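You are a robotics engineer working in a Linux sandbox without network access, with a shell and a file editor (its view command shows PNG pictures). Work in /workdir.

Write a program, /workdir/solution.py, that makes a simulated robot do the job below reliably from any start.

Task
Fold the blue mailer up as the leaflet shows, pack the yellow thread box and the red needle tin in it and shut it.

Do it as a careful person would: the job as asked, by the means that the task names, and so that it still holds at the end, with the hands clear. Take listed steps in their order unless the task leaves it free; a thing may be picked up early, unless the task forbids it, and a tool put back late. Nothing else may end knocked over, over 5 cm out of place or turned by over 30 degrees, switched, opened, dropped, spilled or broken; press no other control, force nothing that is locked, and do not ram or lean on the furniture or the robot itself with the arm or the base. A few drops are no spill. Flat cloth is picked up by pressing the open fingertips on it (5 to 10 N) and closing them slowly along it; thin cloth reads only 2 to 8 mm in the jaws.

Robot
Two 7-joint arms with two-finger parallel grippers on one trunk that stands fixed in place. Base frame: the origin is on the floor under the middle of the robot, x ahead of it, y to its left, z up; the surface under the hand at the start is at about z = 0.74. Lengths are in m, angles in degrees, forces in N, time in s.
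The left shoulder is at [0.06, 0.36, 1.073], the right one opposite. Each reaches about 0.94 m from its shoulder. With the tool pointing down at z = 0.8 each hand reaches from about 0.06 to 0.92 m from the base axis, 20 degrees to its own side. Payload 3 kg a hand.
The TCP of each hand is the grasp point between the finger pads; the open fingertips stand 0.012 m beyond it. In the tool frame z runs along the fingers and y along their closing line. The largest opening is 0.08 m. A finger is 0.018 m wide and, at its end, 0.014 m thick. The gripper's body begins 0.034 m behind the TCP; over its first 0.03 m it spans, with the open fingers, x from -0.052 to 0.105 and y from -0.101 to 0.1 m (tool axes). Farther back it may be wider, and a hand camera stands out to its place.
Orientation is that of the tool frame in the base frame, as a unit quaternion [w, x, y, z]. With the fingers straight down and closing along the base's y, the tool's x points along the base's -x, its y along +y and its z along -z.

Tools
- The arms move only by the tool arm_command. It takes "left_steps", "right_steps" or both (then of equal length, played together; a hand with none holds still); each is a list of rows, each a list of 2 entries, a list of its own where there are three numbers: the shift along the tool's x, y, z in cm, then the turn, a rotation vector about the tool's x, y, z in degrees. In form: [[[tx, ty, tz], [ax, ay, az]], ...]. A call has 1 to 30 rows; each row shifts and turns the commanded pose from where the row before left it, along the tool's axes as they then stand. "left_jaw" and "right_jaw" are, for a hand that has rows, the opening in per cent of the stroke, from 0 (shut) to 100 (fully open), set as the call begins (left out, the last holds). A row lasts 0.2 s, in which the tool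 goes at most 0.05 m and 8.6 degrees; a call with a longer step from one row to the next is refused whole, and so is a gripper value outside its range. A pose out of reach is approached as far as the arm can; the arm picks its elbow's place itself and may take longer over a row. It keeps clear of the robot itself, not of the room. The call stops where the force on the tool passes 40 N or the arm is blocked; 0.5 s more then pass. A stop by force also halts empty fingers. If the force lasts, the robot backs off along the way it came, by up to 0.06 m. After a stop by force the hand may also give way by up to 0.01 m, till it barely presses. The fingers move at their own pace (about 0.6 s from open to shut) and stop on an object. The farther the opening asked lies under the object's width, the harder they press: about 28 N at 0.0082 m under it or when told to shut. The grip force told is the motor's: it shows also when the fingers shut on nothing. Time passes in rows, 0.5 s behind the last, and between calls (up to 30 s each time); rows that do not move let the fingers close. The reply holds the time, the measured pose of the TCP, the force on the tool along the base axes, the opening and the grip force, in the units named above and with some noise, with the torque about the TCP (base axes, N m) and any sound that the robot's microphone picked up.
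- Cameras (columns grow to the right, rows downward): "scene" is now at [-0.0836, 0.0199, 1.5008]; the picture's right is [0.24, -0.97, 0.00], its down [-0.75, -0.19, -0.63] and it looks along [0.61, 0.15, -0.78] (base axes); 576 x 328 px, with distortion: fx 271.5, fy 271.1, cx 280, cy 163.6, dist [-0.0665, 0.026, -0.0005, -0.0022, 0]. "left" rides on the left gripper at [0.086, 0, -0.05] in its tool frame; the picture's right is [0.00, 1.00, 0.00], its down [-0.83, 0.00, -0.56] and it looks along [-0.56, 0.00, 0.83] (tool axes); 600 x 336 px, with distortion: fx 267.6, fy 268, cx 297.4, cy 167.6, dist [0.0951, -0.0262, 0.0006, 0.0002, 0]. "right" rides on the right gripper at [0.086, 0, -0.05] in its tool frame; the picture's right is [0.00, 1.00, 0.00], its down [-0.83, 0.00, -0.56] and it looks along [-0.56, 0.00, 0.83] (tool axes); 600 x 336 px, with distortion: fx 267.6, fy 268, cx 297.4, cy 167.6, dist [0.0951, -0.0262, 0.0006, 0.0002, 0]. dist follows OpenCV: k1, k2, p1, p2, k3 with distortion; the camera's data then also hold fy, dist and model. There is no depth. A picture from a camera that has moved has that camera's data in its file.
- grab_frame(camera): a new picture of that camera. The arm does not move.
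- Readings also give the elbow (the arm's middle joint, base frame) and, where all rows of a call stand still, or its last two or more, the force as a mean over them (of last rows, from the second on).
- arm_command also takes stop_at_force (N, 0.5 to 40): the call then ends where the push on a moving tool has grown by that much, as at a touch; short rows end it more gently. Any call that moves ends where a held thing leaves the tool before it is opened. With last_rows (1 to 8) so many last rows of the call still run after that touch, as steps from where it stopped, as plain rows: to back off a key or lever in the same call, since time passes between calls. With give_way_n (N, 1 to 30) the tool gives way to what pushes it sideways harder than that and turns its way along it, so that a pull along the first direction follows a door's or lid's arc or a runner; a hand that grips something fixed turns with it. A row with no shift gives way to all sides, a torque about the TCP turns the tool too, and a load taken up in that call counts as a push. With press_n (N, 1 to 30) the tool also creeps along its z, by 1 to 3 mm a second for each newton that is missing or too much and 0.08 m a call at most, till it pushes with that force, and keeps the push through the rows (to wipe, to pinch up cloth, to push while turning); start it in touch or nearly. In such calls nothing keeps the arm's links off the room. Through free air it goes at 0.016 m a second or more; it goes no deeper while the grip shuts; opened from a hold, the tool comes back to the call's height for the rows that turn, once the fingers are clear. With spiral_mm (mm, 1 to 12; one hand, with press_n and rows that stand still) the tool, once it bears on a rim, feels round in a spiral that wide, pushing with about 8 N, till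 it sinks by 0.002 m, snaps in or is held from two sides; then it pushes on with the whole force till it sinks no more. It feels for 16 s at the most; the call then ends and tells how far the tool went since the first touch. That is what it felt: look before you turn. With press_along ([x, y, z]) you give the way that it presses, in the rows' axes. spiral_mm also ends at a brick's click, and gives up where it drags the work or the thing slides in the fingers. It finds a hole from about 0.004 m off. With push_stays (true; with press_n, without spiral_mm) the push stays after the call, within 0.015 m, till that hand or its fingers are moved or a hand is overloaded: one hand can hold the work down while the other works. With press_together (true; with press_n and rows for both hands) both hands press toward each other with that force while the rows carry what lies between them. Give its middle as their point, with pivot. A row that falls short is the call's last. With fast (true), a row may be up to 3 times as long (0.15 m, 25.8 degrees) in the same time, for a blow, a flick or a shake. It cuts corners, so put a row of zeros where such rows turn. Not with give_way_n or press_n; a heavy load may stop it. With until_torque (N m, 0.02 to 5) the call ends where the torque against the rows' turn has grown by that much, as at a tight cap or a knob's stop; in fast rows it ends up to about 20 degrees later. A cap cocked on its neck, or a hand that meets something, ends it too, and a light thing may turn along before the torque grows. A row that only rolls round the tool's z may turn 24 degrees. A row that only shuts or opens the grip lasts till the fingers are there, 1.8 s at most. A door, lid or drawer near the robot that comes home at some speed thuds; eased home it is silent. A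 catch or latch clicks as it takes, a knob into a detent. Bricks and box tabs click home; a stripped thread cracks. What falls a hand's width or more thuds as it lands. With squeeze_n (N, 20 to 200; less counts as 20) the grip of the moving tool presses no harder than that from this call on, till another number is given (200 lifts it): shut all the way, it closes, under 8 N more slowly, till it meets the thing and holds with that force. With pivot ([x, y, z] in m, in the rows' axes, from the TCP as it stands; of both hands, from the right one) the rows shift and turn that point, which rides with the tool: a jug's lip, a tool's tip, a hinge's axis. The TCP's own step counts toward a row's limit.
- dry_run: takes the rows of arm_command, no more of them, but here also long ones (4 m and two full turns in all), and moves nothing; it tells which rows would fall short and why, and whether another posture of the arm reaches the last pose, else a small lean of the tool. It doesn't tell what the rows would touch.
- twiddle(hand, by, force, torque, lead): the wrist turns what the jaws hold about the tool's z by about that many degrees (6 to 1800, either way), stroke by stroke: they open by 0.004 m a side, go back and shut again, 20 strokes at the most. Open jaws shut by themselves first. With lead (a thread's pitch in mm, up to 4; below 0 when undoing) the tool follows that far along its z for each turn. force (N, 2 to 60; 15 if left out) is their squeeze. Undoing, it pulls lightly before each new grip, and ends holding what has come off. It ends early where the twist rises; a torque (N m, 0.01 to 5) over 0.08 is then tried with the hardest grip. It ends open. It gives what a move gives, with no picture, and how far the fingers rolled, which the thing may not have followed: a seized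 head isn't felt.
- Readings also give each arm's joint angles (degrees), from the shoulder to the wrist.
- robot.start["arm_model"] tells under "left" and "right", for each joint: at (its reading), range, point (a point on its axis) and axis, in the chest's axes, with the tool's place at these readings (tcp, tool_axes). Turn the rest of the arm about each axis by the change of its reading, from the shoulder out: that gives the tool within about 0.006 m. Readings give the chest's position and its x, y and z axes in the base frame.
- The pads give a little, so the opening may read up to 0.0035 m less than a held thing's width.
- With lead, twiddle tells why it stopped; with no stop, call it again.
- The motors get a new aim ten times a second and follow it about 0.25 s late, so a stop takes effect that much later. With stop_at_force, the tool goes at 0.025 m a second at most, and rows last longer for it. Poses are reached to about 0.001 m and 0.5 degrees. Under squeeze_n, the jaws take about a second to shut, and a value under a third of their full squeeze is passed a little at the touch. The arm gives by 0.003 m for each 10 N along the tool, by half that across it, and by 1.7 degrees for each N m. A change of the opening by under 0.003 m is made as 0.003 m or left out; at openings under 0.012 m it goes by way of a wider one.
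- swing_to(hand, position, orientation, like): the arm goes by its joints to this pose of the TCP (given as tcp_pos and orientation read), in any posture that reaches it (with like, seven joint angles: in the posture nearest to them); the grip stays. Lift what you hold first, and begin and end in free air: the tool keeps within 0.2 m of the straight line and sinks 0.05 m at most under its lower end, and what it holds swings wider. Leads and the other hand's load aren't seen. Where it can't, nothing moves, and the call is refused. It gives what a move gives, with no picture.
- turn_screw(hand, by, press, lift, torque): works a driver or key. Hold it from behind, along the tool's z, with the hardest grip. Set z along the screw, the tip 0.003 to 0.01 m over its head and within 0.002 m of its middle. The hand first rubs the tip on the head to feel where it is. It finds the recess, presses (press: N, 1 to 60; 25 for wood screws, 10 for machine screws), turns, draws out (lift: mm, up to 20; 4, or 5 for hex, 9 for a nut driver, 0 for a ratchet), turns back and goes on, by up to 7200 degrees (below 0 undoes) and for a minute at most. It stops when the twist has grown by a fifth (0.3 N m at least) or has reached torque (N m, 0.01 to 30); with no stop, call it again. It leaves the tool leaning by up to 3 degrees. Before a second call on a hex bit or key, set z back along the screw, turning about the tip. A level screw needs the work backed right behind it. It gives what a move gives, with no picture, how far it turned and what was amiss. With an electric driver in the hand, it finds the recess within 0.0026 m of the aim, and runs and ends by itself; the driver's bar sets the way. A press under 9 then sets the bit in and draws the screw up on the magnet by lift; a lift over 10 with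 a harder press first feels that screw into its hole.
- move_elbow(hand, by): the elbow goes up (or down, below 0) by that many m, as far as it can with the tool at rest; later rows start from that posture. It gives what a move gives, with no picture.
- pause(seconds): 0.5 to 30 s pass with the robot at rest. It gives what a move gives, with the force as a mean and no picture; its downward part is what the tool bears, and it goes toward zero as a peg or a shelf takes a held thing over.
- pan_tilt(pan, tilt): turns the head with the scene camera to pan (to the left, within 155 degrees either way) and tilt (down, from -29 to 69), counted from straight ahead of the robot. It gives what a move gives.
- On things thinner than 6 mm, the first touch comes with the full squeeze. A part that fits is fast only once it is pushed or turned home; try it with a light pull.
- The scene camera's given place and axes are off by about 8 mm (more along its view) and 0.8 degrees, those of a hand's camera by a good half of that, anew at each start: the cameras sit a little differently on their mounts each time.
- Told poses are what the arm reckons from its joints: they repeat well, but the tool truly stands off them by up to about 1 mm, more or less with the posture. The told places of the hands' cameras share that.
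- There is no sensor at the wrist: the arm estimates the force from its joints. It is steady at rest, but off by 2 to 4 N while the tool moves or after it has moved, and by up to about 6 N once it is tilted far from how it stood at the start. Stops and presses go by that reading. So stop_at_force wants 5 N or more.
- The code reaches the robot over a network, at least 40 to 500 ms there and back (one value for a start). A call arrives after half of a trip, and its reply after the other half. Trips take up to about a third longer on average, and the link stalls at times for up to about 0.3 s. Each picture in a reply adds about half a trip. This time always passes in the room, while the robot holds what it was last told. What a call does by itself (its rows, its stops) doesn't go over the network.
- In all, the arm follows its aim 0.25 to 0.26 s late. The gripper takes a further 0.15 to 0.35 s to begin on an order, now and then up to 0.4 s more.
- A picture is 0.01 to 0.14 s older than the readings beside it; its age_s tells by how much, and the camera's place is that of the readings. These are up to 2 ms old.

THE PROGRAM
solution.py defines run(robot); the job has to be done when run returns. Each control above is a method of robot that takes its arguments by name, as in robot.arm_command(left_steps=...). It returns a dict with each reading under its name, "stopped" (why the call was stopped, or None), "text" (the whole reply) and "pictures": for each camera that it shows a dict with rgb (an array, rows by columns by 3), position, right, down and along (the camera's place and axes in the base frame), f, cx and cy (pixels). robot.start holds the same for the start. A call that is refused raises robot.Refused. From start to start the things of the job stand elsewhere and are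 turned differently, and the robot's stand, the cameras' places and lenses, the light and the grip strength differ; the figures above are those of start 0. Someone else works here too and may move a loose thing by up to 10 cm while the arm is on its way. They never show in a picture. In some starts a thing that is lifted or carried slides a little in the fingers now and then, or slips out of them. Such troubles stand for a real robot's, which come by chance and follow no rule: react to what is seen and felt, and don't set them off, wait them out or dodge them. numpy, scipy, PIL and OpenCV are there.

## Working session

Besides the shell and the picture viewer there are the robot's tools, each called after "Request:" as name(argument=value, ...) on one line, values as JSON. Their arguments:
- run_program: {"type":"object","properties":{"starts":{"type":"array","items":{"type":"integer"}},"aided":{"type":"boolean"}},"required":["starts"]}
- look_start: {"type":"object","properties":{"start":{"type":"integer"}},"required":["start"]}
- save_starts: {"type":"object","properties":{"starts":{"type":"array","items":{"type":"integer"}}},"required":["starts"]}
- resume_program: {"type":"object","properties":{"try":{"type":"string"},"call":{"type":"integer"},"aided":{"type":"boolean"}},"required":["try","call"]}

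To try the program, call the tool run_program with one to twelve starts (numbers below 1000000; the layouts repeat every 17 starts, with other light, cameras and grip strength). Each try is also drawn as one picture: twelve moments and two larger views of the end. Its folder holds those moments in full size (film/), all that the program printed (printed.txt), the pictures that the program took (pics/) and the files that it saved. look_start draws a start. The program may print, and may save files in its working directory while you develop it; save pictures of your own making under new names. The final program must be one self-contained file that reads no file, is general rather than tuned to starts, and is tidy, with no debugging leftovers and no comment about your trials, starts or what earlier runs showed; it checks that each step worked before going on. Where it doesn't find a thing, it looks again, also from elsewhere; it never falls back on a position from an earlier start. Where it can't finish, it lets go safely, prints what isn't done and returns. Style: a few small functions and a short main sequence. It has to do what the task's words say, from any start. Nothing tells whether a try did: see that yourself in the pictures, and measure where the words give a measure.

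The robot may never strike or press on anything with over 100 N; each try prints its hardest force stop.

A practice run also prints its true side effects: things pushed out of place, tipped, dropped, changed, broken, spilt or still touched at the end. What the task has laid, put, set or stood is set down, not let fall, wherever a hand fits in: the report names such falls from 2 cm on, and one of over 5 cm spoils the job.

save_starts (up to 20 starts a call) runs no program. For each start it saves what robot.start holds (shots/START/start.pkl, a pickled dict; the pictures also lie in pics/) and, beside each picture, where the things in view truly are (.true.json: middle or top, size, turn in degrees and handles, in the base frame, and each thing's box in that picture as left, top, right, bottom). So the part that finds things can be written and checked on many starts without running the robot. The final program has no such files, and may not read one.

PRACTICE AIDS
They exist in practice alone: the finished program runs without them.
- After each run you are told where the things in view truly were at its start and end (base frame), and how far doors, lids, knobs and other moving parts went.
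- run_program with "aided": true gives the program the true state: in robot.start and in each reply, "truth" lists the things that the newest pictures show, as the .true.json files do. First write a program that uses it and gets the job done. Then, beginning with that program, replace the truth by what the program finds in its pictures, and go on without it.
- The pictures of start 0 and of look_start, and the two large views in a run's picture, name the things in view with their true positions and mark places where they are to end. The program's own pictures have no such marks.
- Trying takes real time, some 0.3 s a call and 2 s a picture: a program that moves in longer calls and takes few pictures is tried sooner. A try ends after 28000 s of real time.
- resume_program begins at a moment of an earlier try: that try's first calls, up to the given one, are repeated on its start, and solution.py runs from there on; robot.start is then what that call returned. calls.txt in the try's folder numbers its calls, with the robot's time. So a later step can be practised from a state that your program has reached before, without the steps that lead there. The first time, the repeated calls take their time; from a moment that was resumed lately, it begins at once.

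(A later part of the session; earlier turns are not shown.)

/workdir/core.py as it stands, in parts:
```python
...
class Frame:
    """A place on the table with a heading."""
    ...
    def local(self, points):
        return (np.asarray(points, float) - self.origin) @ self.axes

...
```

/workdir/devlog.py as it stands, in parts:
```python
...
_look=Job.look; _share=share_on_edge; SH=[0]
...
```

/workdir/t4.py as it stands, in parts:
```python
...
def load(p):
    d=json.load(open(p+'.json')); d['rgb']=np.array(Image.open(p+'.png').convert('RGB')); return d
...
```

```bash
cd /workdir; cat res.py; cat devlog.py
```

```text
"""res.py RUN CALL STEP [extra.py]: builds solution.py that goes on from a call of a dev run at STEPS[STEP]."""
import sys,glob,pickle,re
d='runs/'+sys.argv[1]; call=int(sys.argv[2]); step=int(sys.argv[3])
f=[f for f in sorted(glob.glob(d+'/v*_look.pkl')) if int(f[-12:-9])<=call][-1]; P=pickle.load(open(f,'rb'))
log=open(d+'/log.txt').read()
box=re.search(r'^ *%d LOOK (\(.*?\))'%int(f[-12:-9]),log,re.M)[1]; lf=re.search(r'leaflet (\(.*?\))',log)[1]
it=re.findall(r'ITEM (?:thread box|needle tin) (\(.*?\))',log)[:2]
s=''.join(open(n).read() for n in ('core.py','eyes.py','job.py','devlog.py'))
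s+=f'''
def resumed(robot):
    spy=Spy(robot); SPY[0]=spy; job=Job(spy)
    for k,v in { {k:v.tolist() for k,v in P['mounts'].items()} }.items(): job.mounts[k][:]=v
    job.box=Frame{box}; job.leaflet=Frame{lf}; job.folds={ {k:float(v) for k,v in P['before'][1].items()} }
    job.items=dict(zip(ITEMS,(Frame{it[0]},Frame{it[1]}))); job.tray=Frame(*np.mean([p.origin[:2] for p in job.items.values()],axis=0))
    return job
def go_on(job,first={step},last=99):
    for name,step,*a in STEPS[first:last]:
        if not attempt(job,step,*a): let_go(job); print('Not done',name); return
    print('done')
def run(robot): go_on(resumed(robot))
'''
if len(sys.argv)>4: s+=open(sys.argv[4]).read()
open('solution.py','w').write(s)


# ---- dev logging
import pickle, time, traceback
np.set_printoptions(precision=1,suppress=True,linewidth=220)
LOG=open('log.txt','w'); JLOG=open('joints.txt','w')
def log(*a): print(*a,file=LOG,flush=True)
SHORT={'front wall':'F','back wall':'B','lid':'Lid','tuck flap':'Tuck','left front ear':'fe-','right front ear':'fe+','left back ear':'be-','right back ear':'be+','left outer wall':'O-','left wall top':'T-','left inner wall':'I-','right outer wall':'O+','right wall top':'T+','right inner wall':'I+','left lid wing':'W-','right lid wing':'W+'}
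class Spy:
    def __init__(s,robot):
        s.r=robot; s.start=robot.start; s.Refused=robot.Refused; s.n=0; s.job=None; s.things={}; s.pics={}; s.cpu=time.process_time()
        if 'left_tcp_pos' not in s.start: s.start=robot.pause(seconds=0.5); s.n+=1
    def __getattr__(s,name):
        def call(**k):
            r=getattr(s.r,name)(**k); s.n+=1
            if name=='grab_frame':
                s.things.update({t['name']:t for t in r.get('truth',[])}); s.pics[k['camera']]=r['pictures'][k['camera']]
            elif name in ('arm_command','swing_to','move_elbow'):
                o=f'{s.n:3d} {r["time_s"]:4.0f}s'+('' if name=='arm_command' else ' '+name); fr=s.job.box or Frame(0,0)
                for h in HANDS:
                    if h+'_steps' in k or k.get('hand')==h or np.linalg.norm(r[h+'_wrist_force'])>6:
                        w,x,y,z=r[h+'_orientation']; A=Rotation.from_quat([x,y,z,w]).as_matrix()
                        tip=fr.local(1000*np.array(r[h+'_tcp_pos'])+12*A[:,2]); f=np.array(r[h+'_wrist_force'])@fr.axes
                        o+=f" {h[0].upper()} {tip[0]:.1f},{tip[1]:.1f},{tip[2]:.1f} f{f[0]:.0f},{f[1]:.0f},{f[2]:.0f} g{r[h+'_finger_gap']*1000:.1f}"
                        if name!='arm_command': o+=f" j3 {r[h+'_joint angles'][2]:.0f}"
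                    JLOG.write(f"{s.n} {h} "+' '.join(map(str,r[h+'_joint angles']))+'\n'); JLOG.flush()
                ex=[l[:150] for l in r['text'].split('\n') if l.split(':')[0] not in r and 'joints allow' not in l and l.strip() and not l.startswith('truth')]
                log(o,*ex,r.get('heard') or '',('STOP '+r['stopped'].replace('the force on the tool ','').replace('(the readings are from after the stop)','').split('; the commanded')[0][11:]) if r['stopped'] else '')
            return r
        return call
def truth_line(spy,box):
    T=spy.things; m=T.get('blue mailer'); o=''
    if m and box: o=f"true {box.local(np.array(m['centre'])*1000)} dyaw {(m['yaw']-90-box.yaw+180)%360-180:.1f} "
    ang={SHORT[k[12:]]:t['now'] for k,t in T.items() if 'now' in t and k[12:] in SHORT}
    return o+' '.join(f'{k}={ang[k]:.0f}' for k in SHORT.values() if k in ang and abs(ang[k])>1.5)
def nice(name): return name if isinstance(name,str) else name[0]+'%+d'%name[1]
_look=Job.look; _share=share_on_edge; SH=[0]
def share_on_edge(*a): SH[0]=_share(*a); return SH[0]
def look(job,*creases,**k):
    spy=job.robot; spy.things={}; before=(job.box.x,job.box.y,job.box.yaw),dict(job.folds); t=time.process_time(); moved=None
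    try:
        moved=_look(job,*creases,**k); return moved
    finally:
        pickle.dump(dict(pics=spy.pics,things=spy.things,before=before,creases=creases,k=k,mounts=job.mounts),open(f'v{spy.n:03d}_look.pkl','wb'))
        log(f'{spy.n:3d} LOOK ({job.box.x:.0f},{job.box.y:.0f},{job.box.yaw:.0f}) moved {moved and round(moved,1)} share {SH[0]:.2f} cpu {time.process_time()-t:.1f}',*(f'{nice(c)}={job.fold(c):.0f}' for c in creases),'|',truth_line(spy,job.box))
Job.look=look
_find_item=find_item; SPY=[None]
def find_item(view,item,near,*a,**k):
    p=_find_item(view,item,near,*a,**k); spy=SPY[0]; t=spy.things.get('yellow thread box' if item.hue>0 else 'red needle tin')
    pickle.dump(dict(pics={'left':spy.pics['left']},things=spy.things,mounts=spy.job.mounts),open(f'v{spy.n:03d}_item.pkl','wb'))
    log(f'{spy.n:3d} ITEM',item.name,p and f'({p.x:.0f},{p.y:.0f},{p.yaw:.0f})',t and p and f"true {p.local(1000*np.array(t['centre']))} dyaw {(t['yaw']-p.yaw+45)%90-45:.0f}")
    return p
def traced(fn):
    def g(job,*a,**k):
        log('==',fn.__name__,*(getattr(x,'name',x) for x in a if not isinstance(x,Frame)))
        try: r=fn(job,*a,**k)
        except (Trouble,job.robot.Refused) as e: log('TROUBLE',str(e)[:160]); raise
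        except Exception: log(traceback.format_exc()); raise
        if r is not None and not isinstance(r,Frame): log('  ->',r)
        if fn.__name__=='survey':
            L=job.robot.things.get('mailer leaflet'); log(f'box ({job.box.x:.0f},{job.box.y:.0f},{job.box.yaw:.0f})',truth_line(job.robot,job.box),f'leaflet ({job.leaflet.x:.0f},{job.leaflet.y:.0f})',L and L['centre'],f'share {SH[0]:.2f}')
        return r
    g.__name__=fn.__name__; return g
for _n in 'bring_near take_front_wall hold_front fold_ear raise_flap curl_flap prop_lid pinch_wall click_home pick_up hold_offset hold_rim seek move_box back_up start_over let_go'.split():
    globals()[_n]=traced(globals()[_n])
STEPS=[(n,traced(s),*a) for n,s,*a in STEPS]
_init=Job.__init__
def init(job,robot): _init(job,robot); robot.job=job
Job.__init__=init
_run=run
def run(robot):
    SPY[0]=Spy(robot); _run(SPY[0])
```

```bash
cd /workdir && sed -n 300,365p job.py; cat eyes.py
```

```text
def raise_flap(job, side):
    """The left hand tips the box so that the right one can get under the side flap and push it upright."""
    arms, box = job.arms, job.box

    def tip_up(start, end):
        arms.go("left", [on_front(box.tipped(-WALL, a), side) for a in sweep(start, end, 3)], step=20, holding=True)

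    def at(a):
        w, z = on_face(np.interp(a, (17, 60), (110, 88)), a)
        return fork(box, side, 80, w + 8, z - 7.6)

    arms.go("right", [fork(box, side, 80, 150, z, 45) for z in (40, 10)], gap=80, step=30)
    tip_up(0, 17)
    arms.go("right", [fork(box, side, 80, 125, 10, 45), fork(box, side, 80, 115, 25, 55)], step=10)
    tip_up(17, 0)
    arms.go("right", [at(a) for a in sweep(17, 60)], step=10)
    arms.go("right", [at(a) for a in sweep(60, 95)] + [at(95)] * 8, step=8)
    arms.go("right", [at(60), fork(box, side, 80, 140, 50)], step=20)
    job.folds["outer", side] = 46


def curl_flap(job, side):
    """One finger curls the side flap over the ears; the other ends outside the wall."""
    way = [on_side(job.box, side, w + 46.5, z, 20) for w, z in
           ((125, 113), (125, 65), (85, 77), (50, 95), (15, 105), (-10, 107), (-35, 102), (-50, 91), (-58, 76))]
    job.arms.go("right", [fork(job.box, side, 38, 170, 110, 30), way[0]], gap=66, step=30)
    job.arms.elbow_up("right")
    job.arms.go("right", way[1:2], step=30)
    job.arms.go("right", way[2:], step=10)


def prop_lid(job):
    """The left hand leaves the front wall and pushes the back wall upright by the lid's wing."""
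    box, axes = job.box, tool(90, 15, 50)

    def at(back, up=-22):
        return box.pose((-WALL + 38 - 167 * cos(back), 108, 167 * sin(back) + up), axes)

    job.arms.grip("left", 40)
    job.arms.go("left", [on_front(box, -1, 60), box.pose((30, 130, 210), axes), at(64, 45), at(64)], gap=80)
    job.arms.go("left", [at(back) for back in sweep(64, 93)], step=14)


def pinch_wall(job, side):
    """Closes the right hand on the rolled wall; a small lift lets the inner wall slip down into place."""
    arms, box = job.arms, job.box
    arms.go("right", [on_side(box, side, -8, 33)], step=4, gap=46)
    arms.go("right", [on_side(box, side, -3, 26.5)], step=3, gap=28)
    arms.go("right", [on_side(box, side, 0, 26.5)] * 7 + [on_side(box, side, 0, 40)], step=2, gap=0, loose=True)
    arms.go("right", [on_side(box, side, 0, 26.5)], step=3)
    expect(6 < arms.gap("right") < 19, "the side wall did not roll in")
    job.folds.update({(name, side): 90 for name in ("front ear", "back ear", "outer", "top", "inner")}, front=89, back=89)


def roll_wall(job, side):
    """Folds in one side's ears and rolls its wall over them; the right hand ends holding that wall."""
    arms = job.arms
    if job.fold(("inner", side)) > 80:
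        return
    hold_front(job, side)
    arms.travel("right", fork(job.box, side, 130, 100 if job.fold(("outer", side)) < 20 else 170, 50), 150, gap=80)
    if job.fold(("outer", side)) < 20:
        fold_ear(job, side, 1)
        fold_ear(job, side, -1)
        raise_flap(job, side)


# ---------------------------------------------------------------- seeing

class View:
    """One picture, freed of distortion. mount is the shift and turn by which its camera sits off."""

    def __init__(self, picture, mount):
        self.lens = np.array([[picture["f"], 0, picture["cx"]], [0, picture["fy"], picture["cy"]], [0, 0, 1]])
        self.rgb, whole = (cv2.undistort(image.astype(np.float32), self.lens, np.array(picture["dist"], float))
                           for image in (picture["rgb"], np.ones(picture["rgb"].shape[:2])))
        self.inside = cv2.erode(whole, np.ones((9, 9)), borderValue=0) > 0.99
        self.place, self.mount = 1000 * np.array(picture["position"]), mount
        self.axes = np.column_stack([picture[key] for key in ("right", "down", "along")])
        red, _, blue = cv2.split(self.rgb)
        self.off_card = edge_distance(blue / 2 - red, blue - 1.9 * red > -15)

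    def pixels(self, points):
        local = ((points - self.place) @ self.axes - self.mount[:3]) @ turn(self.mount[3:], 1)
        return local[..., :2] / np.maximum(local[..., 2:], 10) * np.diag(self.lens)[:2] + self.lens[:2, 2]

    def sample(self, image, points):
        """The image's values where these points of the room appear."""
        return map_coordinates(image, np.moveaxis(self.pixels(points)[..., ::-1], -1, 0), order=1, mode="nearest")

    def on_level(self, pixels, height):
        """The places at a height over the table that these pixels show."""
        rays = np.c_[pixels, np.ones(len(pixels))] @ np.linalg.inv(self.lens).T @ (self.axes @ turn(self.mount[3:], 1)).T
        eye = self.place + self.axes @ self.mount[:3]
        return eye + rays * (TABLE + height - eye[2]) / np.minimum(rays[:, 2:], -0.05)

    def log_colours(self):
        return cv2.split(np.log(cv2.GaussianBlur(self.rgb, (3, 3), 0) + 12))


def edge_distance(tone, rough):
    """Signed distance in pixels from a region's edge, taken where the tone is halfway between its two sides."""
    rough, ring = cv2.medianBlur(rough.astype(np.uint8), 3), np.ones((3, 3))
    inner, outer = (cv2.GaussianBlur(tone * core, (0, 0), 3) / (cv2.GaussianBlur(core, (0, 0), 3) + 1e-6)
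                    for core in (cv2.erode(mask, ring).astype(np.float32) for mask in (rough, 1 - rough)))
    share = np.clip((tone - outer) / np.maximum(inner - outer, 10), cv2.erode(rough, ring), cv2.dilate(rough, ring, iterations=2))
    fine = (cv2.resize(share, None, fx=3, fy=3) > 0.5).astype(np.uint8)
    outside, within = (np.clip(cv2.distanceTransform(mask, cv2.DIST_L2, 5) - 0.5, 0, 900) for mask in (1 - fine, fine))
    return cv2.resize(outside - within, tone.shape[::-1], interpolation=cv2.INTER_AREA) / 3


def silhouette(view, box, folds):
    """The points of each panel's border that the camera should see against something other than card."""
    placed, faces, world, facing = placed_panels(folds), {}, {}, {}
    mask = np.zeros(view.inside.shape, np.uint8)
    for name, points in BORDERS.items():
        axes, offset = placed[name]
        over = (box.local(view.place) - offset) @ axes[:, 2] - CARD / 2
        faces[name] = np.c_[points, np.full(len(points), CARD * (over > 0))]
        world[name] = box.world(faces[name] @ axes.T + offset)
        facing[name] = abs(over) > 0.25 * np.linalg.norm(view.place - world[name].mean(0))
        cv2.fillPoly(mask, [np.round(16 * view.pixels(world[name])).astype(np.int32)], 1, shift=4)
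    depth = cv2.distanceTransform(cv2.morphologyEx(mask, cv2.MORPH_CLOSE, np.ones((5, 5))), cv2.DIST_L2, 3)
    rim = (view.inside & (depth < 2)).astype(np.float32)
    return {name: faces[name][facing[name] & (view.sample(rim, world[name]) > 0.7)] for name in faces}


def misses(views, box, folds, outlines=None):
    """By how many pixels each point of the mailer's outline misses the card's edge in the pictures."""
    outlines = outlines or [silhouette(view, box, folds) for view in views]
    return np.concatenate([view.sample(view.off_card, box.world(in_place(points, folds)))
                           for view, points in zip(views, outlines)])


def agreement(views, box, folds):
    return np.sum(np.clip(1.5 - abs(misses(views, box, folds)) / 3, -0.4, 1))


def share_on_edge(views, box, folds):
    hits = abs(misses(views, box, folds)) < 1.5
    return hits.sum() / max(len(hits), 300)


def fit_mailer(views, box, folds, free=(), mounts=()):
    """Shifts the mailer, bends its free creases and, if asked, corrects camera mounts till its outline matches."""
    first = np.r_[box.x, box.y, box.yaw, [folds.get(name, 0) for name in free], np.zeros(6 * len(mounts))]
    spread = np.r_[10, 10, 4, np.full(len(free), 4.0), np.tile([1, 1, 4, 0.3, 0.3, 0.3], len(mounts))]

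    def unpack(values):
        for mount, correction in zip(mounts, values[3 + len(free):].reshape(-1, 6)):
            mount[:] = correction
        return Frame(*values[:3]), {**folds, **dict(zip(free, values[3:]))}

    def residuals(values, outlines, scale):
        """Misses count less and less beyond the scale, so that hidden edges don't pull."""
        miss = misses(views, *unpack(values), outlines)
        return np.r_[np.sign(miss) * np.sqrt(np.log1p((miss / scale) ** 2)), (values - first) / spread]

    values = first
    for scale in (10, 4, 1.5, 0.8) if mounts else (4, 1.5, 0.8):
        outlines = [silhouette(view, *unpack(values)) for view in views]
        values = least_squares(residuals, values, args=(outlines, scale), x_scale=spread, ftol=1e-3, max_nfev=25).x
    return unpack(values)


def read_folds(views, box, folds, creases):
    """Tries each angle that a crease can rest at; another one has to look clearly better than the expected one."""
    for name in creases:
        trials = [folds] + [{**folds, name: angle} for angle in range(-6, 75 if name == "tuck" else 100, 6)]
        folds = max(trials, key=lambda trial: agreement(views, box, trial) + 15 * (trial is trials[0]))
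    return folds


def best_place(clues, guess, reach, swing, step):
    """The best place on a grid round a guess, and its score. A clue is (view, image, points that it rates)."""
    shifts = np.mgrid[-reach:reach + 1:step, -reach:reach + 1:step, 0:1].reshape(3, -1).T
    found = []
    for yaw in guess.yaw + np.linspace(-swing, swing, 2 * int(np.ceil(swing / step)) + 1):
        frame = Frame(guess.x, guess.y, yaw)
        score = sum(view.sample(image, frame.world(points) + shifts[:, None]).mean(1) for view, image, points in clues)
        found.append((score.max(), *(frame.origin + shifts[score.argmax()])[:2], yaw))
    return Frame(*max(found)[1:]), max(found)[0]


def search_mailer(views, box, folds, reach, swing):
    """The place round a guess where the mailer's outline and its inside best match the pictures."""
    middles = in_place({name: np.c_[(points[::16] + points.mean(0)) / 2, np.ones(len(points[::16]))]
                        for name, points in BORDERS.items()}, folds)
    clues = []
    for view in views:
        outline = in_place(silhouette(view, box, folds), folds)
        if len(outline) > 120:
            clues += [(view, -np.minimum(abs(view.off_card), 10), outline[::4]), (view, -np.clip(view.off_card, 0, 10), middles)]
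    return best_place(clues, box, reach, swing, 8)[0] if clues else box


def find_leaflet(view, near):
    """Where the leaflet's stand shows grey against the table, or None."""
    _, green, blue = view.log_colours()
    tone = np.clip(abs(green - blue), 0.05, 0.2) / 0.15

    def edge(out):
        half = [(-96 - out, 210 + out, 0), (96, 210 + out, 0), (-51 + 0.5 * out, 210 + out, 265 + 0.9 * out)]
        return border(half + [(u, -v, z) for u, v, z in half[::-1]], 20)

    for margin, grid in ((14, (320, 0, 14)), (6, (21, 6, 3))):
        near, contrast = best_place([(view, tone, edge(margin)), (view, -tone, edge(-margin))], near, *grid)
    return near if contrast > 0.12 else None


def find_item(view, item, near, reach, least=0.85):
    """Where the item lies flat with at least this share of its length and width in view, or None."""
    red, green, blue = view.log_colours()
    hue = item.hue * (2 * green - red - blue)
    mask = ((hue - np.median(hue[view.inside]) > 0.38) & (red > blue) & view.inside).astype(np.uint8)
    mask = cv2.morphologyEx(cv2.morphologyEx(mask, cv2.MORPH_CLOSE, np.ones((5, 5))), cv2.MORPH_OPEN, np.ones((3, 3)))
    half = np.array([item.length, item.width]) / 2
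    for patch in sorted(cv2.findContours(mask, cv2.RETR_EXTERNAL, cv2.CHAIN_APPROX_NONE)[0], key=cv2.contourArea, reverse=True):
        (x, y), sides, yaw = cv2.minAreaRect(view.on_level(patch[:, 0], CARD + item.height)[:, :2].astype(np.float32))
        place, shares = Frame(x, y, (yaw + 90 * (sides[0] < sides[1]) + 30) % 180 - 30), np.sort(sides)[::-1] / half / 2
        if np.hypot(x - near.x, y - near.y) < reach and least < shares.min() and shares.max() < 1.5:
            # The side faces widen the patch toward the camera, so its far edges are the ones to go by.
            return place.shifted(*np.clip(place.local(view.place)[:2] / half, -1, 1) * half * (1 - shares))
    return None
```

```bash
cd /workdir && for s in 123 122 124; do echo "--- $s"; awk '/== shut_lid/{p=1} p' runs/080_start$s/log.txt | head -34; done
```

```text
--- 123
== shut_lid
== back_up
315  678s L -127.6,-0.2,120.0 f-0,-2,1 g79.5  
318 LOOK (650,-160,269) moved 1.6 share 0.77 cpu 0.6 | true [-0.4  1.5  1. ] dyaw -0.1 F=90 B=91 Lid=7 Tuck=60 O-=90 T-=88 O+=90 T+=89 I+=91 W-=91 W+=89
319  681s swing_to L -127.3,1.7,119.5 f-0,-2,1 g79.5 j3 48  
320  682s swing_to L -127.4,1.8,119.2 f-0,-1,2 g79.5 j3 50  
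321  683s swing_to L -127.5,2.0,118.6 f-2,-2,1 g79.5 j3 50  
322  684s swing_to L -127.6,2.0,118.4 f-1,-3,2 g79.5 j3 51  
323  686s L -78.1,0.5,52.7 f-1,-0,1 g79.5  
324  688s L -66.1,0.6,52.9 f-3,-2,1 g79.5  
325  691s R -52.8,-1.3,223.5 f-2,-0,1 g69.8  
326  696s R -10.5,0.2,144.4 f-1,-0,4 g69.8  
327  697s R -1.5,0.4,136.8 f-3,-1,5 g41.5  
328  700s R 30.9,-0.4,82.7 f-0,-1,2 g41.3  
329  702s R 37.0,0.2,80.6 f-0,-2,3 g41.8  
330  704s L -126.2,0.2,113.6 f0,-1,1 g79.5  
331  705s R 38.7,-0.5,78.3 f-2,-0,1 g40.8  STOP row 3 (right hand): the held thing left the tool
332  707s R 39.8,0.0,75.1 f-0,-4,6 g40.8  
333  709s R 39.7,0.5,75.5 f-1,-2,4 g40.8  STOP row 7 (right hand): changed by as much as was asked
335  726s R 39.5,-0.6,148.7 f-3,-1,-0 g40.8  
336  729s L -286.7,-10.1,301.0 f2,-1,2 g79.5  
337  733s R 104.1,107.4,218.7 f-2,-1,-1 g40.8  
341 LOOK (651,-162,269) moved 1.3 share 0.93 cpu 0.7 lid=83 | true [-1.4  1.4  1. ] dyaw 0.1 F=90 B=91 Lid=82 Tuck=97 O-=90 T-=88 I-=92 O+=90 T+=89 I+=91 W-=90 W+=89
TROUBLE the lid does not stay shut
== start_over
== let_go
342  744s L -288.8,-12.2,299.8 f2,-1,1 g79.5  
343  745s L -289.2,-12.7,359.9 f-1,-0,2 g79.5  
344  746s L -289.3,-12.7,359.6 f-1,-1,2 g79.5  
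345  748s R 103.5,106.6,218.8 f-2,-1,-0 g50.8  
346  750s R 102.9,106.4,279.6 f-1,-0,-1 g50.8  
347  751s R 103.0,106.3,279.1 f-1,-0,-1 g50.8  
348  752s move_elbow L -289.3,-12.7,359.7 f-1,-1,2 g79.5 j3 31  
349  754s L -286.4,-12.2,299.7 f-1,0,3 g79.5  
--- 122
== shut_lid
== back_up
314  640s L -128.3,-0.2,120.6 f1,-1,-0 g80.0  
317 LOOK (669,-108,269) moved 0.5 share 0.85 cpu 0.5 | true [ 0.3 -2.2  1. ] dyaw 0.9 F=90 B=91 Lid=6 Tuck=59 O-=90 T-=81 I-=98 O+=90 T+=89 I+=91 W-=88 W+=90
318  643s swing_to L -128.6,-1.0,120.4 f-1,-2,0 g80.0 j3 51  
319  644s swing_to L -127.9,-1.2,120.6 f-0,-2,0 g80.0 j3 52  
320  646s L -79.4,0.0,52.6 f-1,-2,2 g80.0  
321  648s L -66.2,0.5,53.1 f-1,-1,1 g80.0  
322  651s R -52.9,-0.6,223.0 f0,-0,-0 g69.8  
323  656s R -11.6,0.1,145.2 f1,0,7 g70.2  
324  657s R -2.4,0.4,137.8 f-1,1,4 g39.8  STOP row 4 (right hand): the held thing left the tool
325  658s R -1.8,0.2,137.2 f-1,1,7 g39.8  
326  661s R 30.1,0.2,84.2 f-0,-1,2 g39.8  
327  663s R 36.5,0.1,80.9 f1,0,4 g40.2  
328  665s L -127.5,0.9,112.8 f1,-2,0 g80.0  
329  667s R 40.3,0.2,71.7 f0,1,3 g42.1  
330  670s R 40.5,0.2,65.5 f1,0,2 g42.1  STOP row 11 (right hand): changed by as much as was asked
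332  687s R 40.9,-0.3,149.1 f1,1,-0 g42.1  
333  689s L -341.9,-16.6,299.8 f-1,-0,-0 g80.0  
334  694s R 105.7,107.2,218.6 f-0,-0,-1 g42.1  
338 LOOK (668,-108,269) moved 2.6 share 0.92 cpu 0.8 lid=90 | true [ 0.2 -1.7  1. ] dyaw 0.4 F=89 B=91 Lid=89 Tuck=91 O-=90 T-=81 I-=98 O+=90 T+=89 I+=91 W-=89 W+=90
--- 124
== shut_lid
== back_up
307  727s L -127.2,-0.7,119.7 f0,-0,-3 g79.9  
310 LOOK (655,-112,269) moved 1.0 share 0.82 cpu 0.6 | true [-0.7 -1.4  1. ] dyaw -0.1 F=90 B=91 Lid=4 Tuck=60 O-=90 T-=88 O+=90 T+=89 I+=90 W-=89 W+=91
311  731s swing_to L -126.6,-1.5,120.0 f0,0,-2 g79.9 j3 47  
312  732s swing_to L -126.2,-0.9,120.5 f2,-1,-1 g79.9 j3 50  
313  734s swing_to L -126.1,-1.4,120.1 f2,-0,-1 g79.9 j3 51  
314  735s swing_to L -126.3,-1.3,120.3 f3,-0,-2 g79.9 j3 52  
315  737s L -78.2,-0.0,52.3 f0,-0,-1 g79.9  
316  739s L -65.2,0.5,52.7 f0,2,-2 g79.9  
317  743s R -53.3,-1.5,223.3 f0,-3,0 g69.8  
318  748s R -11.7,-0.7,145.2 f1,-1,5 g70.2  
319  750s R -2.0,-0.7,137.5 f-1,-2,7 g41.8  
320  753s R 30.3,-0.7,84.0 f1,-2,1 g41.8  
321  755s R 36.2,-0.4,82.2 f1,-5,6 g42.1  
322  756s L -126.6,0.0,112.5 f1,0,-1 g79.9  
323  758s R 39.4,-1.2,75.6 f-1,-2,4 g41.4  STOP row 5 (right hand): the held thing left the tool
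324  759s R 39.7,0.0,72.4 f0,-3,5 g41.0  
325  762s R 39.8,0.5,61.0 f1,-6,12 g41.0  
327  780s R 40.3,-0.2,149.3 f-1,-1,-1 g41.0  
328  783s L -441.5,-18.4,300.3 f1,2,-1 g79.9  
329  788s R 103.9,108.0,219.0 f-0,-3,-0 g41.0  
333 LOOK (655,-111,269) moved 1.9 share 0.90 cpu 0.9 lid=90 | true [ 0.6 -1.1  1. ] dyaw -0.1 F=89 B=91 Lid=91 Tuck=88 O-=90 T-=88 I-=91 O+=90 T+=89 I+=90 W-=89 W+=91
```

```bash
cd /workdir && for s in 119 120 121 122 123 124 125 127 128 130 132 133; do echo "--- $s"; grep -A12 '== hold_offset' runs/080_start$s/log.txt | grep -E -- '->|ITEM' ; done; python - <<'E'
import pickle,glob,numpy as np
exec(open('core.py').read())
np.set_printoptions(precision=1,suppress=True)
for d in sorted(glob.glob('runs/080_start*')):
    fs=sorted(glob.glob(d+'/v*_look.pkl'))
    print(d)
    for f in fs[-16:]:
        P=pickle.load(open(f,'rb')); T=P['things']
        if 'blue mailer' not in T: continue
        m=T['blue mailer']; fr=Frame(m['centre'][0]*1000,m['centre'][1]*1000,m['yaw']-90)
        o=''
        for n in ('yellow thread box','red needle tin'):
            if n in T: o+=f" {n[:3]} {fr.local(1000*np.array(T[n]['centre']))} {(T[n]['yaw']-fr.yaw+45)%90-45:.0f}"
        last=(f[-12:-9],o)
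        if d.endswith('123'): print(*last)
        if 'yel' in o and 'red' in o: keep=last
    print('  ',*keep)
E
```

```text
--- 119
  -> 3.0
217 ITEM thread box (634,-36,-1) true [-2.5 -1.  13. ] dyaw 1
  -> -6.0
236 ITEM needle tin (636,37,-1) true [-1.7 -1.  12. ] dyaw 1
--- 120
  -> 1.0
230 ITEM thread box (637,-38,0) true [-2.8  0.3 13. ] dyaw -0
  -> -6.0
268 ITEM needle tin (630,34,1) true [ 1.4 -0.9 12. ] dyaw -1
--- 121
  -> 1.0
230 ITEM thread box (636,-40,-1) true [ 0.4  1.7 13. ] dyaw 0
  -> -5.0
249 ITEM needle tin (634,31,1) true [ 1.5  1.7 12. ] dyaw -1
--- 122
  -> 1.0
218 ITEM thread box (646,-34,-1) true [-0.1 -2.7 13. ] dyaw 0
  -> -6.0
257 ITEM needle tin (642,35,-2) true [-0.1 -2.4 12. ] dyaw -0
--- 123
  -> 0.0
220 ITEM thread box (633,-112,-1) true [-6.5  3.8 13. ] dyaw -1
  -> -5.0
258 ITEM needle tin (632,-35,-2) true [-4.6 -0.2 12. ] dyaw 0
--- 124
  -> 4.0
231 ITEM thread box (633,-35,-0) true [-1.8 -1.5 13. ] dyaw 0
  -> -6.0
250 ITEM needle tin (632,39,-1) true [-1.3 -2.1 12. ] dyaw 1
--- 125
  -> 1.0
231 ITEM thread box (635,-38,0) true [-2.9 -0.1 13. ] dyaw -0
  -> -6.0
251 ITEM needle tin (631,32,-1) true [-2.3 -1.2 12. ] dyaw 1
--- 127
  -> 0.0
217 ITEM thread box (632,-36,-1) true [ 3.  -1.3 13. ] dyaw -0
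  -> -4.0
236 ITEM needle tin (631,33,-1) true [ 2.5  0.3 12. ] dyaw 1
--- 128
  -> 1.0
230 ITEM thread box (632,-39,-1) true [ 1.8  1.5 13. ] dyaw -0
  -> 1.0
249 ITEM needle tin (635,30,-0) true [ 1.3  1.6 12. ] dyaw 0
--- 130
  -> 2.0
230 ITEM thread box (634,-40,-0) true [-4.9  1.1 13. ] dyaw -1
  -> -5.0
249 ITEM needle tin (632,34,0) true [-2.5 -0.1 12. ] dyaw -0
--- 132
  -> 3.0
219 ITEM thread box (699,-73,-4) true [ 1.1 -0.2 13. ] dyaw -1
  -> 1.0
238 ITEM needle tin (704,3,-7) true [ 2.8 -1.6 12. ] dyaw 1
--- 133
  -> 2.0
220 ITEM thread box (632,-34,0) true [ 1.8 -2.1 13. ] dyaw -0
  -> -1.0
240 ITEM needle tin (631,38,-0) true [ 4.  -2.4 12. ] dyaw -1
runs/080_start119
   317  yel [-1.3 37.  13. ] -2 red [-11.  -29.4  12. ] -2
runs/080_start120
   349  yel [-2. 39. 13.] -2 red [-10. -29.  12.] -4
runs/080_start121
   331  yel [ 0.6 41.  13. ] -2 red [ -9.  -28.3  12. ] -2
runs/080_start122
   338  yel [-5.7 37.9 13. ] -2 red [ -6.4 -32.1  12. ] -4
runs/080_start123
279  yel [ 4.4 36.1 13. ] -1 red [  4.6 -34.9  12. ] -1
289  yel [ 5.4 36.1 13. ] -1 red [  5.6 -35.9  12. ] -1
298  yel [ 4. 38. 13.] -3 red [ -4. -30.  12.] -4
302  yel [ 4. 38. 13.] -3 red [ -4. -30.  12.] -4
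314  yel [ 6.3 38.1 13. ] -3 red [ -0.5 -30.   12. ] -4
318  yel [ 6.3 38.1 13. ] -3 red [ -0.5 -30.   12. ] -4
341  yel [ 7.4 37.1 13. ] -3 red [  0.6 -33.   12. ] -4
354 
358 
378  yel [ 6.7 38.3 13. ] -2
391  yel [ 6.7 38.3 13. ] -2
395 
414  yel [ 6.7 37.3 13. ] -3
427  yel [ 6.7 37.3 13. ] -3
431 
451  yel [ 6.7 37.3 13. ] -2
   341  yel [ 7.4 37.1 13. ] -3 red [  0.6 -33.   12. ] -4
runs/080_start124
   333  yel [ 3.3 38.1 13. ] -1 red [ -5.5 -31.1  12. ] -3
runs/080_start125
   331  yel [-3.6 36.9 13. ] -3 red [-11.5 -27.2  12. ] -2
runs/080_start127
   318  yel [-3.6 36.9 13. ] -1 red [ -8.5 -30.2  12. ] -3
runs/080_start128
   329  yel [ 0.3 39.  13. ] -1 red [ -9.5 -27.2  12. ] -1
runs/080_start130
   329  yel [ 3.7 38.2 13. ] -2 red [ -0.8 -34.   12. ] -2
runs/080_start132
   319  yel [-2.6 37.  13. ] -1 red [-10.4 -32.2  12. ] -3
runs/080_start133
   322  yel [-6.7 37.9 13. ] -2 red [-11.5 -29.2  12. ] 0
```

```bash
cd /workdir && python - <<'E'
import pickle,glob,numpy as np
exec(open('core.py').read())
np.set_printoptions(precision=1,suppress=True)
for d in sorted(glob.glob('runs/080_start*')+glob.glob('runs/077_start*')+glob.glob('runs/074_start*')):
    fs=sorted(glob.glob(d+'/v*_look.pkl'))
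    Y=[];R=[]
    for f in fs[-22:]:
        P=pickle.load(open(f,'rb')); T=P['things']
        if 'blue mailer' not in T: continue
        m=T['blue mailer']; fr=Frame(m['centre'][0]*1000,m['centre'][1]*1000,m['yaw']-90)
        for n,L in (('yellow thread box',Y),('red needle tin',R)):
            if n in T:
                p=fr.local(1000*np.array(T[n]['centre']))
                if abs(p[1])<90 and p[2]<20: L.append(f'{p[0]:.0f}')
    print(d[5:],'Y',' '.join(Y),'| R',' '.join(R))
E
awk '/== pack/{p=1} /== fold_wing/{p=0} p' runs/080_start124/log.txt
```

```text
074_start1 Y -1 -1 -1 -1 0 -2 -2 -1 -1 2 | R -1 1 1 -0 -12 -12 -11 -11 -8
074_start11 Y -3 -3 -3 -3 -3 -4 -4 -4 -4 -1 | R -3 -3 -3 -3 -10 -10 -9 -9 -7
074_start12 Y -3 -3 -3 -2 -2 -4 -4 -4 -4 -2 | R -0 1 1 1 -13 -13 -12 -12 -10
074_start13 Y -2 -2 -1 -1 -1 -3 -3 -2 -2 0 | R -1 -1 -1 -1 -14 -14 -13 -13 -12
074_start14 Y -3 -3 -4 -4 -3 -6 -6 -5 -5 -3 | R -1 -1 -1 -1 -13 -13 -12 -12 -9
074_start2 Y -4 -4 -5 -5 -4 -8 -8 -8 -8 -6 | R -3 -2 -2 -2 -15 -15 -15 -15 -12
074_start8 Y 0 0 1 1 0 -4 -4 -5 -5 -2 | R -0 1 1 1 -14 -14 -14 -14 -11
074_start9 Y 0 0 0 0 0 -3 -3 3 3 4 | R -2 -2 -2 -2 -13 -13 -5 -5 -5
077_start102 Y 3 4 2 3 3 1 1 2 2 4 | R 2 2 2 1 -12 -12 -11 -11 -10
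077_start105 Y 0 0 -1 -1 -1 -3 -3 -4 -4 -1 | R -0 -0 -0 1 -13 -13 -13 -13 -11
077_start106 Y 0 0 -1 -1 -1 -2 -2 -1 -1 1 | R -2 -2 -2 -2 -7 -7 -4 -4 -3
077_start107 Y 2 2 1 1 1 -1 -1 -1 -1 1 | R 2 2 2 2 -13 -13 -12 -12 -10
077_start108 Y  | R 
077_start109 Y -1 -1 -1 -1 -2 -3 -3 -1 -1 -1 | R -0 -1 -1 -1 -14 -14 -12 -12 -11
077_start112 Y 0 0 0 0 0 -2 -2 0 0 1 | R 2 2 2 1 -6 -6 -4 -4 -2
077_start114 Y -4 -4 -4 -4 -4 -6 -6 -6 -6 -4 | R -3 -2 -2 -2 -14 -14 -14 -14 -10
077_start117 Y -2 -2 -2 -2 -3 -4 -4 -3 -3 -2 | R -2 -3 -2 -2 -14 -14 -12 -12 -11
077_start118 Y -5 -5 -6 -6 -4 -8 -8 -8 -8 -6 | R -1 -1 -1 -3 -14 -14 -14 -14 -11
080_start119 Y 0 0 -1 -1 0 -2 -2 -4 -4 -1 | R -2 -1 -1 -0 -14 -14 -14 -14 -11
080_start120 Y -3 -3 -3 -4 -4 -4 -6 -6 -4 -4 -2 | R -0 1 1 2 -13 -13 -12 -12 -10
080_start121 Y -2 -2 -2 -2 -1 -4 -4 -3 -3 1 | R -2 -2 -2 -1 -14 -14 -13 -13 -9
080_start122 Y -5 -5 -5 -5 -5 -6 -7 -7 -7 -7 -6 | R -1 -1 -1 -1 -9 -9 -9 -9 -6
080_start123 Y 5 5 6 5 4 5 4 4 6 6 7 7 7 7 7 7 | R 5 6 5 6 -4 -4 -0 -0 1
080_start124 Y 1 0 1 1 1 -1 -1 1 1 3 | R -0 -0 -0 -0 -9 -9 -7 -7 -5
080_start125 Y -2 -2 -2 -2 -2 -5 -5 -6 -6 -4 | R 1 1 1 -1 -14 -14 -14 -14 -12
080_start127 Y -4 -4 -4 -4 -4 -5 -5 -6 -6 -4 | R -3 -2 -2 -2 -10 -10 -11 -11 -8
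080_start128 Y -2 -2 -3 -3 -3 -4 -4 -1 -1 0 | R -4 -4 -4 -4 -15 -15 -12 -12 -10
080_start130 Y 2 2 2 2 2 2 2 3 3 4 | R 1 2 2 2 -3 -3 -2 -2 -1
080_start132 Y -4 -5 -4 -4 -3 -6 -6 -5 -5 -3 | R -4 -4 -4 -3 -14 -14 -13 -13 -10
080_start133 Y -3 -4 -4 -4 -3 -6 -6 -8 -8 -7 | R -4 -4 -4 -3 -14 -14 -15 -15 -11
== pack thread box
== pick_up thread box
== seek thread box
214  510s L -26.8,-420.5,219.8 f-2,-1,-2 g79.9  
215 ITEM thread box (659,391,127) true [ 2.6  1.1 14. ] dyaw 0
216  513s L -27.9,-387.5,103.9 f-1,-1,1 g79.9  
217 ITEM thread box (661,391,127) true [ 3.3  2.7 14. ] dyaw 0
218  516s L -29.6,-387.7,104.2 f-1,-2,0 g63.7  
219  521s L -28.8,-388.4,14.1 f-2,-0,0 g63.7  
220  525s L -28.7,-388.4,14.2 f-2,-0,0 g44.6  
221  529s L 6.9,37.9,91.3 f-1,-1,0 g44.6  
224 LOOK (633,2,180) moved 1.6 share 0.68 cpu 0.6 | true [1.9 0.7 1. ] dyaw 0.3 F=89 B=89 fe-=90 fe+=90 O-=90 T-=89 I-=90 O+=90 T+=90 I+=90
== hold_offset thread box
  -> 4.0
226  534s L -2.7,37.9,91.8 f0,-2,1 g44.6  
227  538s L -3.3,38.3,20.1 f-1,0,-1 g44.6  STOP row 16 (left hand): changed by as much as was asked
228  540s L -3.4,37.2,20.4 f-1,0,-0 g54.7  
229  542s L -3.9,37.2,89.3 f-1,0,-2 g54.7  
230  543s L 10.0,19.2,149.7 f-2,0,-1 g79.9  
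231 ITEM thread box (633,-35,-0) true [-1.8 -1.5 13. ] dyaw 0
232  547s L 21.3,-279.0,152.0 f-1,-1,-0 g79.9  
== pack needle tin
== pick_up needle tin
== seek needle tin
233  551s L 46.1,-364.8,222.4 f-3,0,1 g79.9  
234 ITEM needle tin (590,336,135) true [-0.6  2.9 13. ] dyaw -1
235  555s L 47.5,-334.4,104.4 f-1,1,0 g79.9  
236 ITEM needle tin (589,337,134) true [-0.8  2.7 13. ] dyaw -0
237  557s L 47.5,-334.3,104.4 f-1,1,0 g69.8  
238  562s L 48.3,-335.6,14.6 f-1,-0,-1 g69.8  
239  566s L 48.3,-335.5,14.6 f-1,-0,-2 g51.5  
240  570s L 6.4,-33.6,92.7 f-2,-1,-3 g51.5  
243 LOOK (633,1,180) moved 0.7 share 0.73 cpu 0.6 | true [1.3 1.3 1. ] dyaw 0.2 F=89 B=89 fe-=90 O-=90 T-=89 I-=90 O+=90 T+=90 I+=89
== hold_offset needle tin
  -> -6.0
245  574s L 6.9,-34.4,92.5 f-1,-1,-3 g51.5  
246  579s L 6.2,-34.6,20.0 f-1,-1,-2 g51.5  STOP row 17 (left hand): changed by as much as was asked
247  581s L 6.2,-34.5,20.0 f-1,-0,-2 g61.6  
248  582s L 6.0,-33.5,90.5 f-1,2,-1 g61.6  
249  584s L 10.3,-16.2,150.2 f-2,-2,-1 g79.9  
250 ITEM needle tin (632,39,-1) true [-1.3 -2.1 12. ] dyaw 1
251  587s L 19.5,-280.3,149.6 f-0,-0,-1 g79.9  
```

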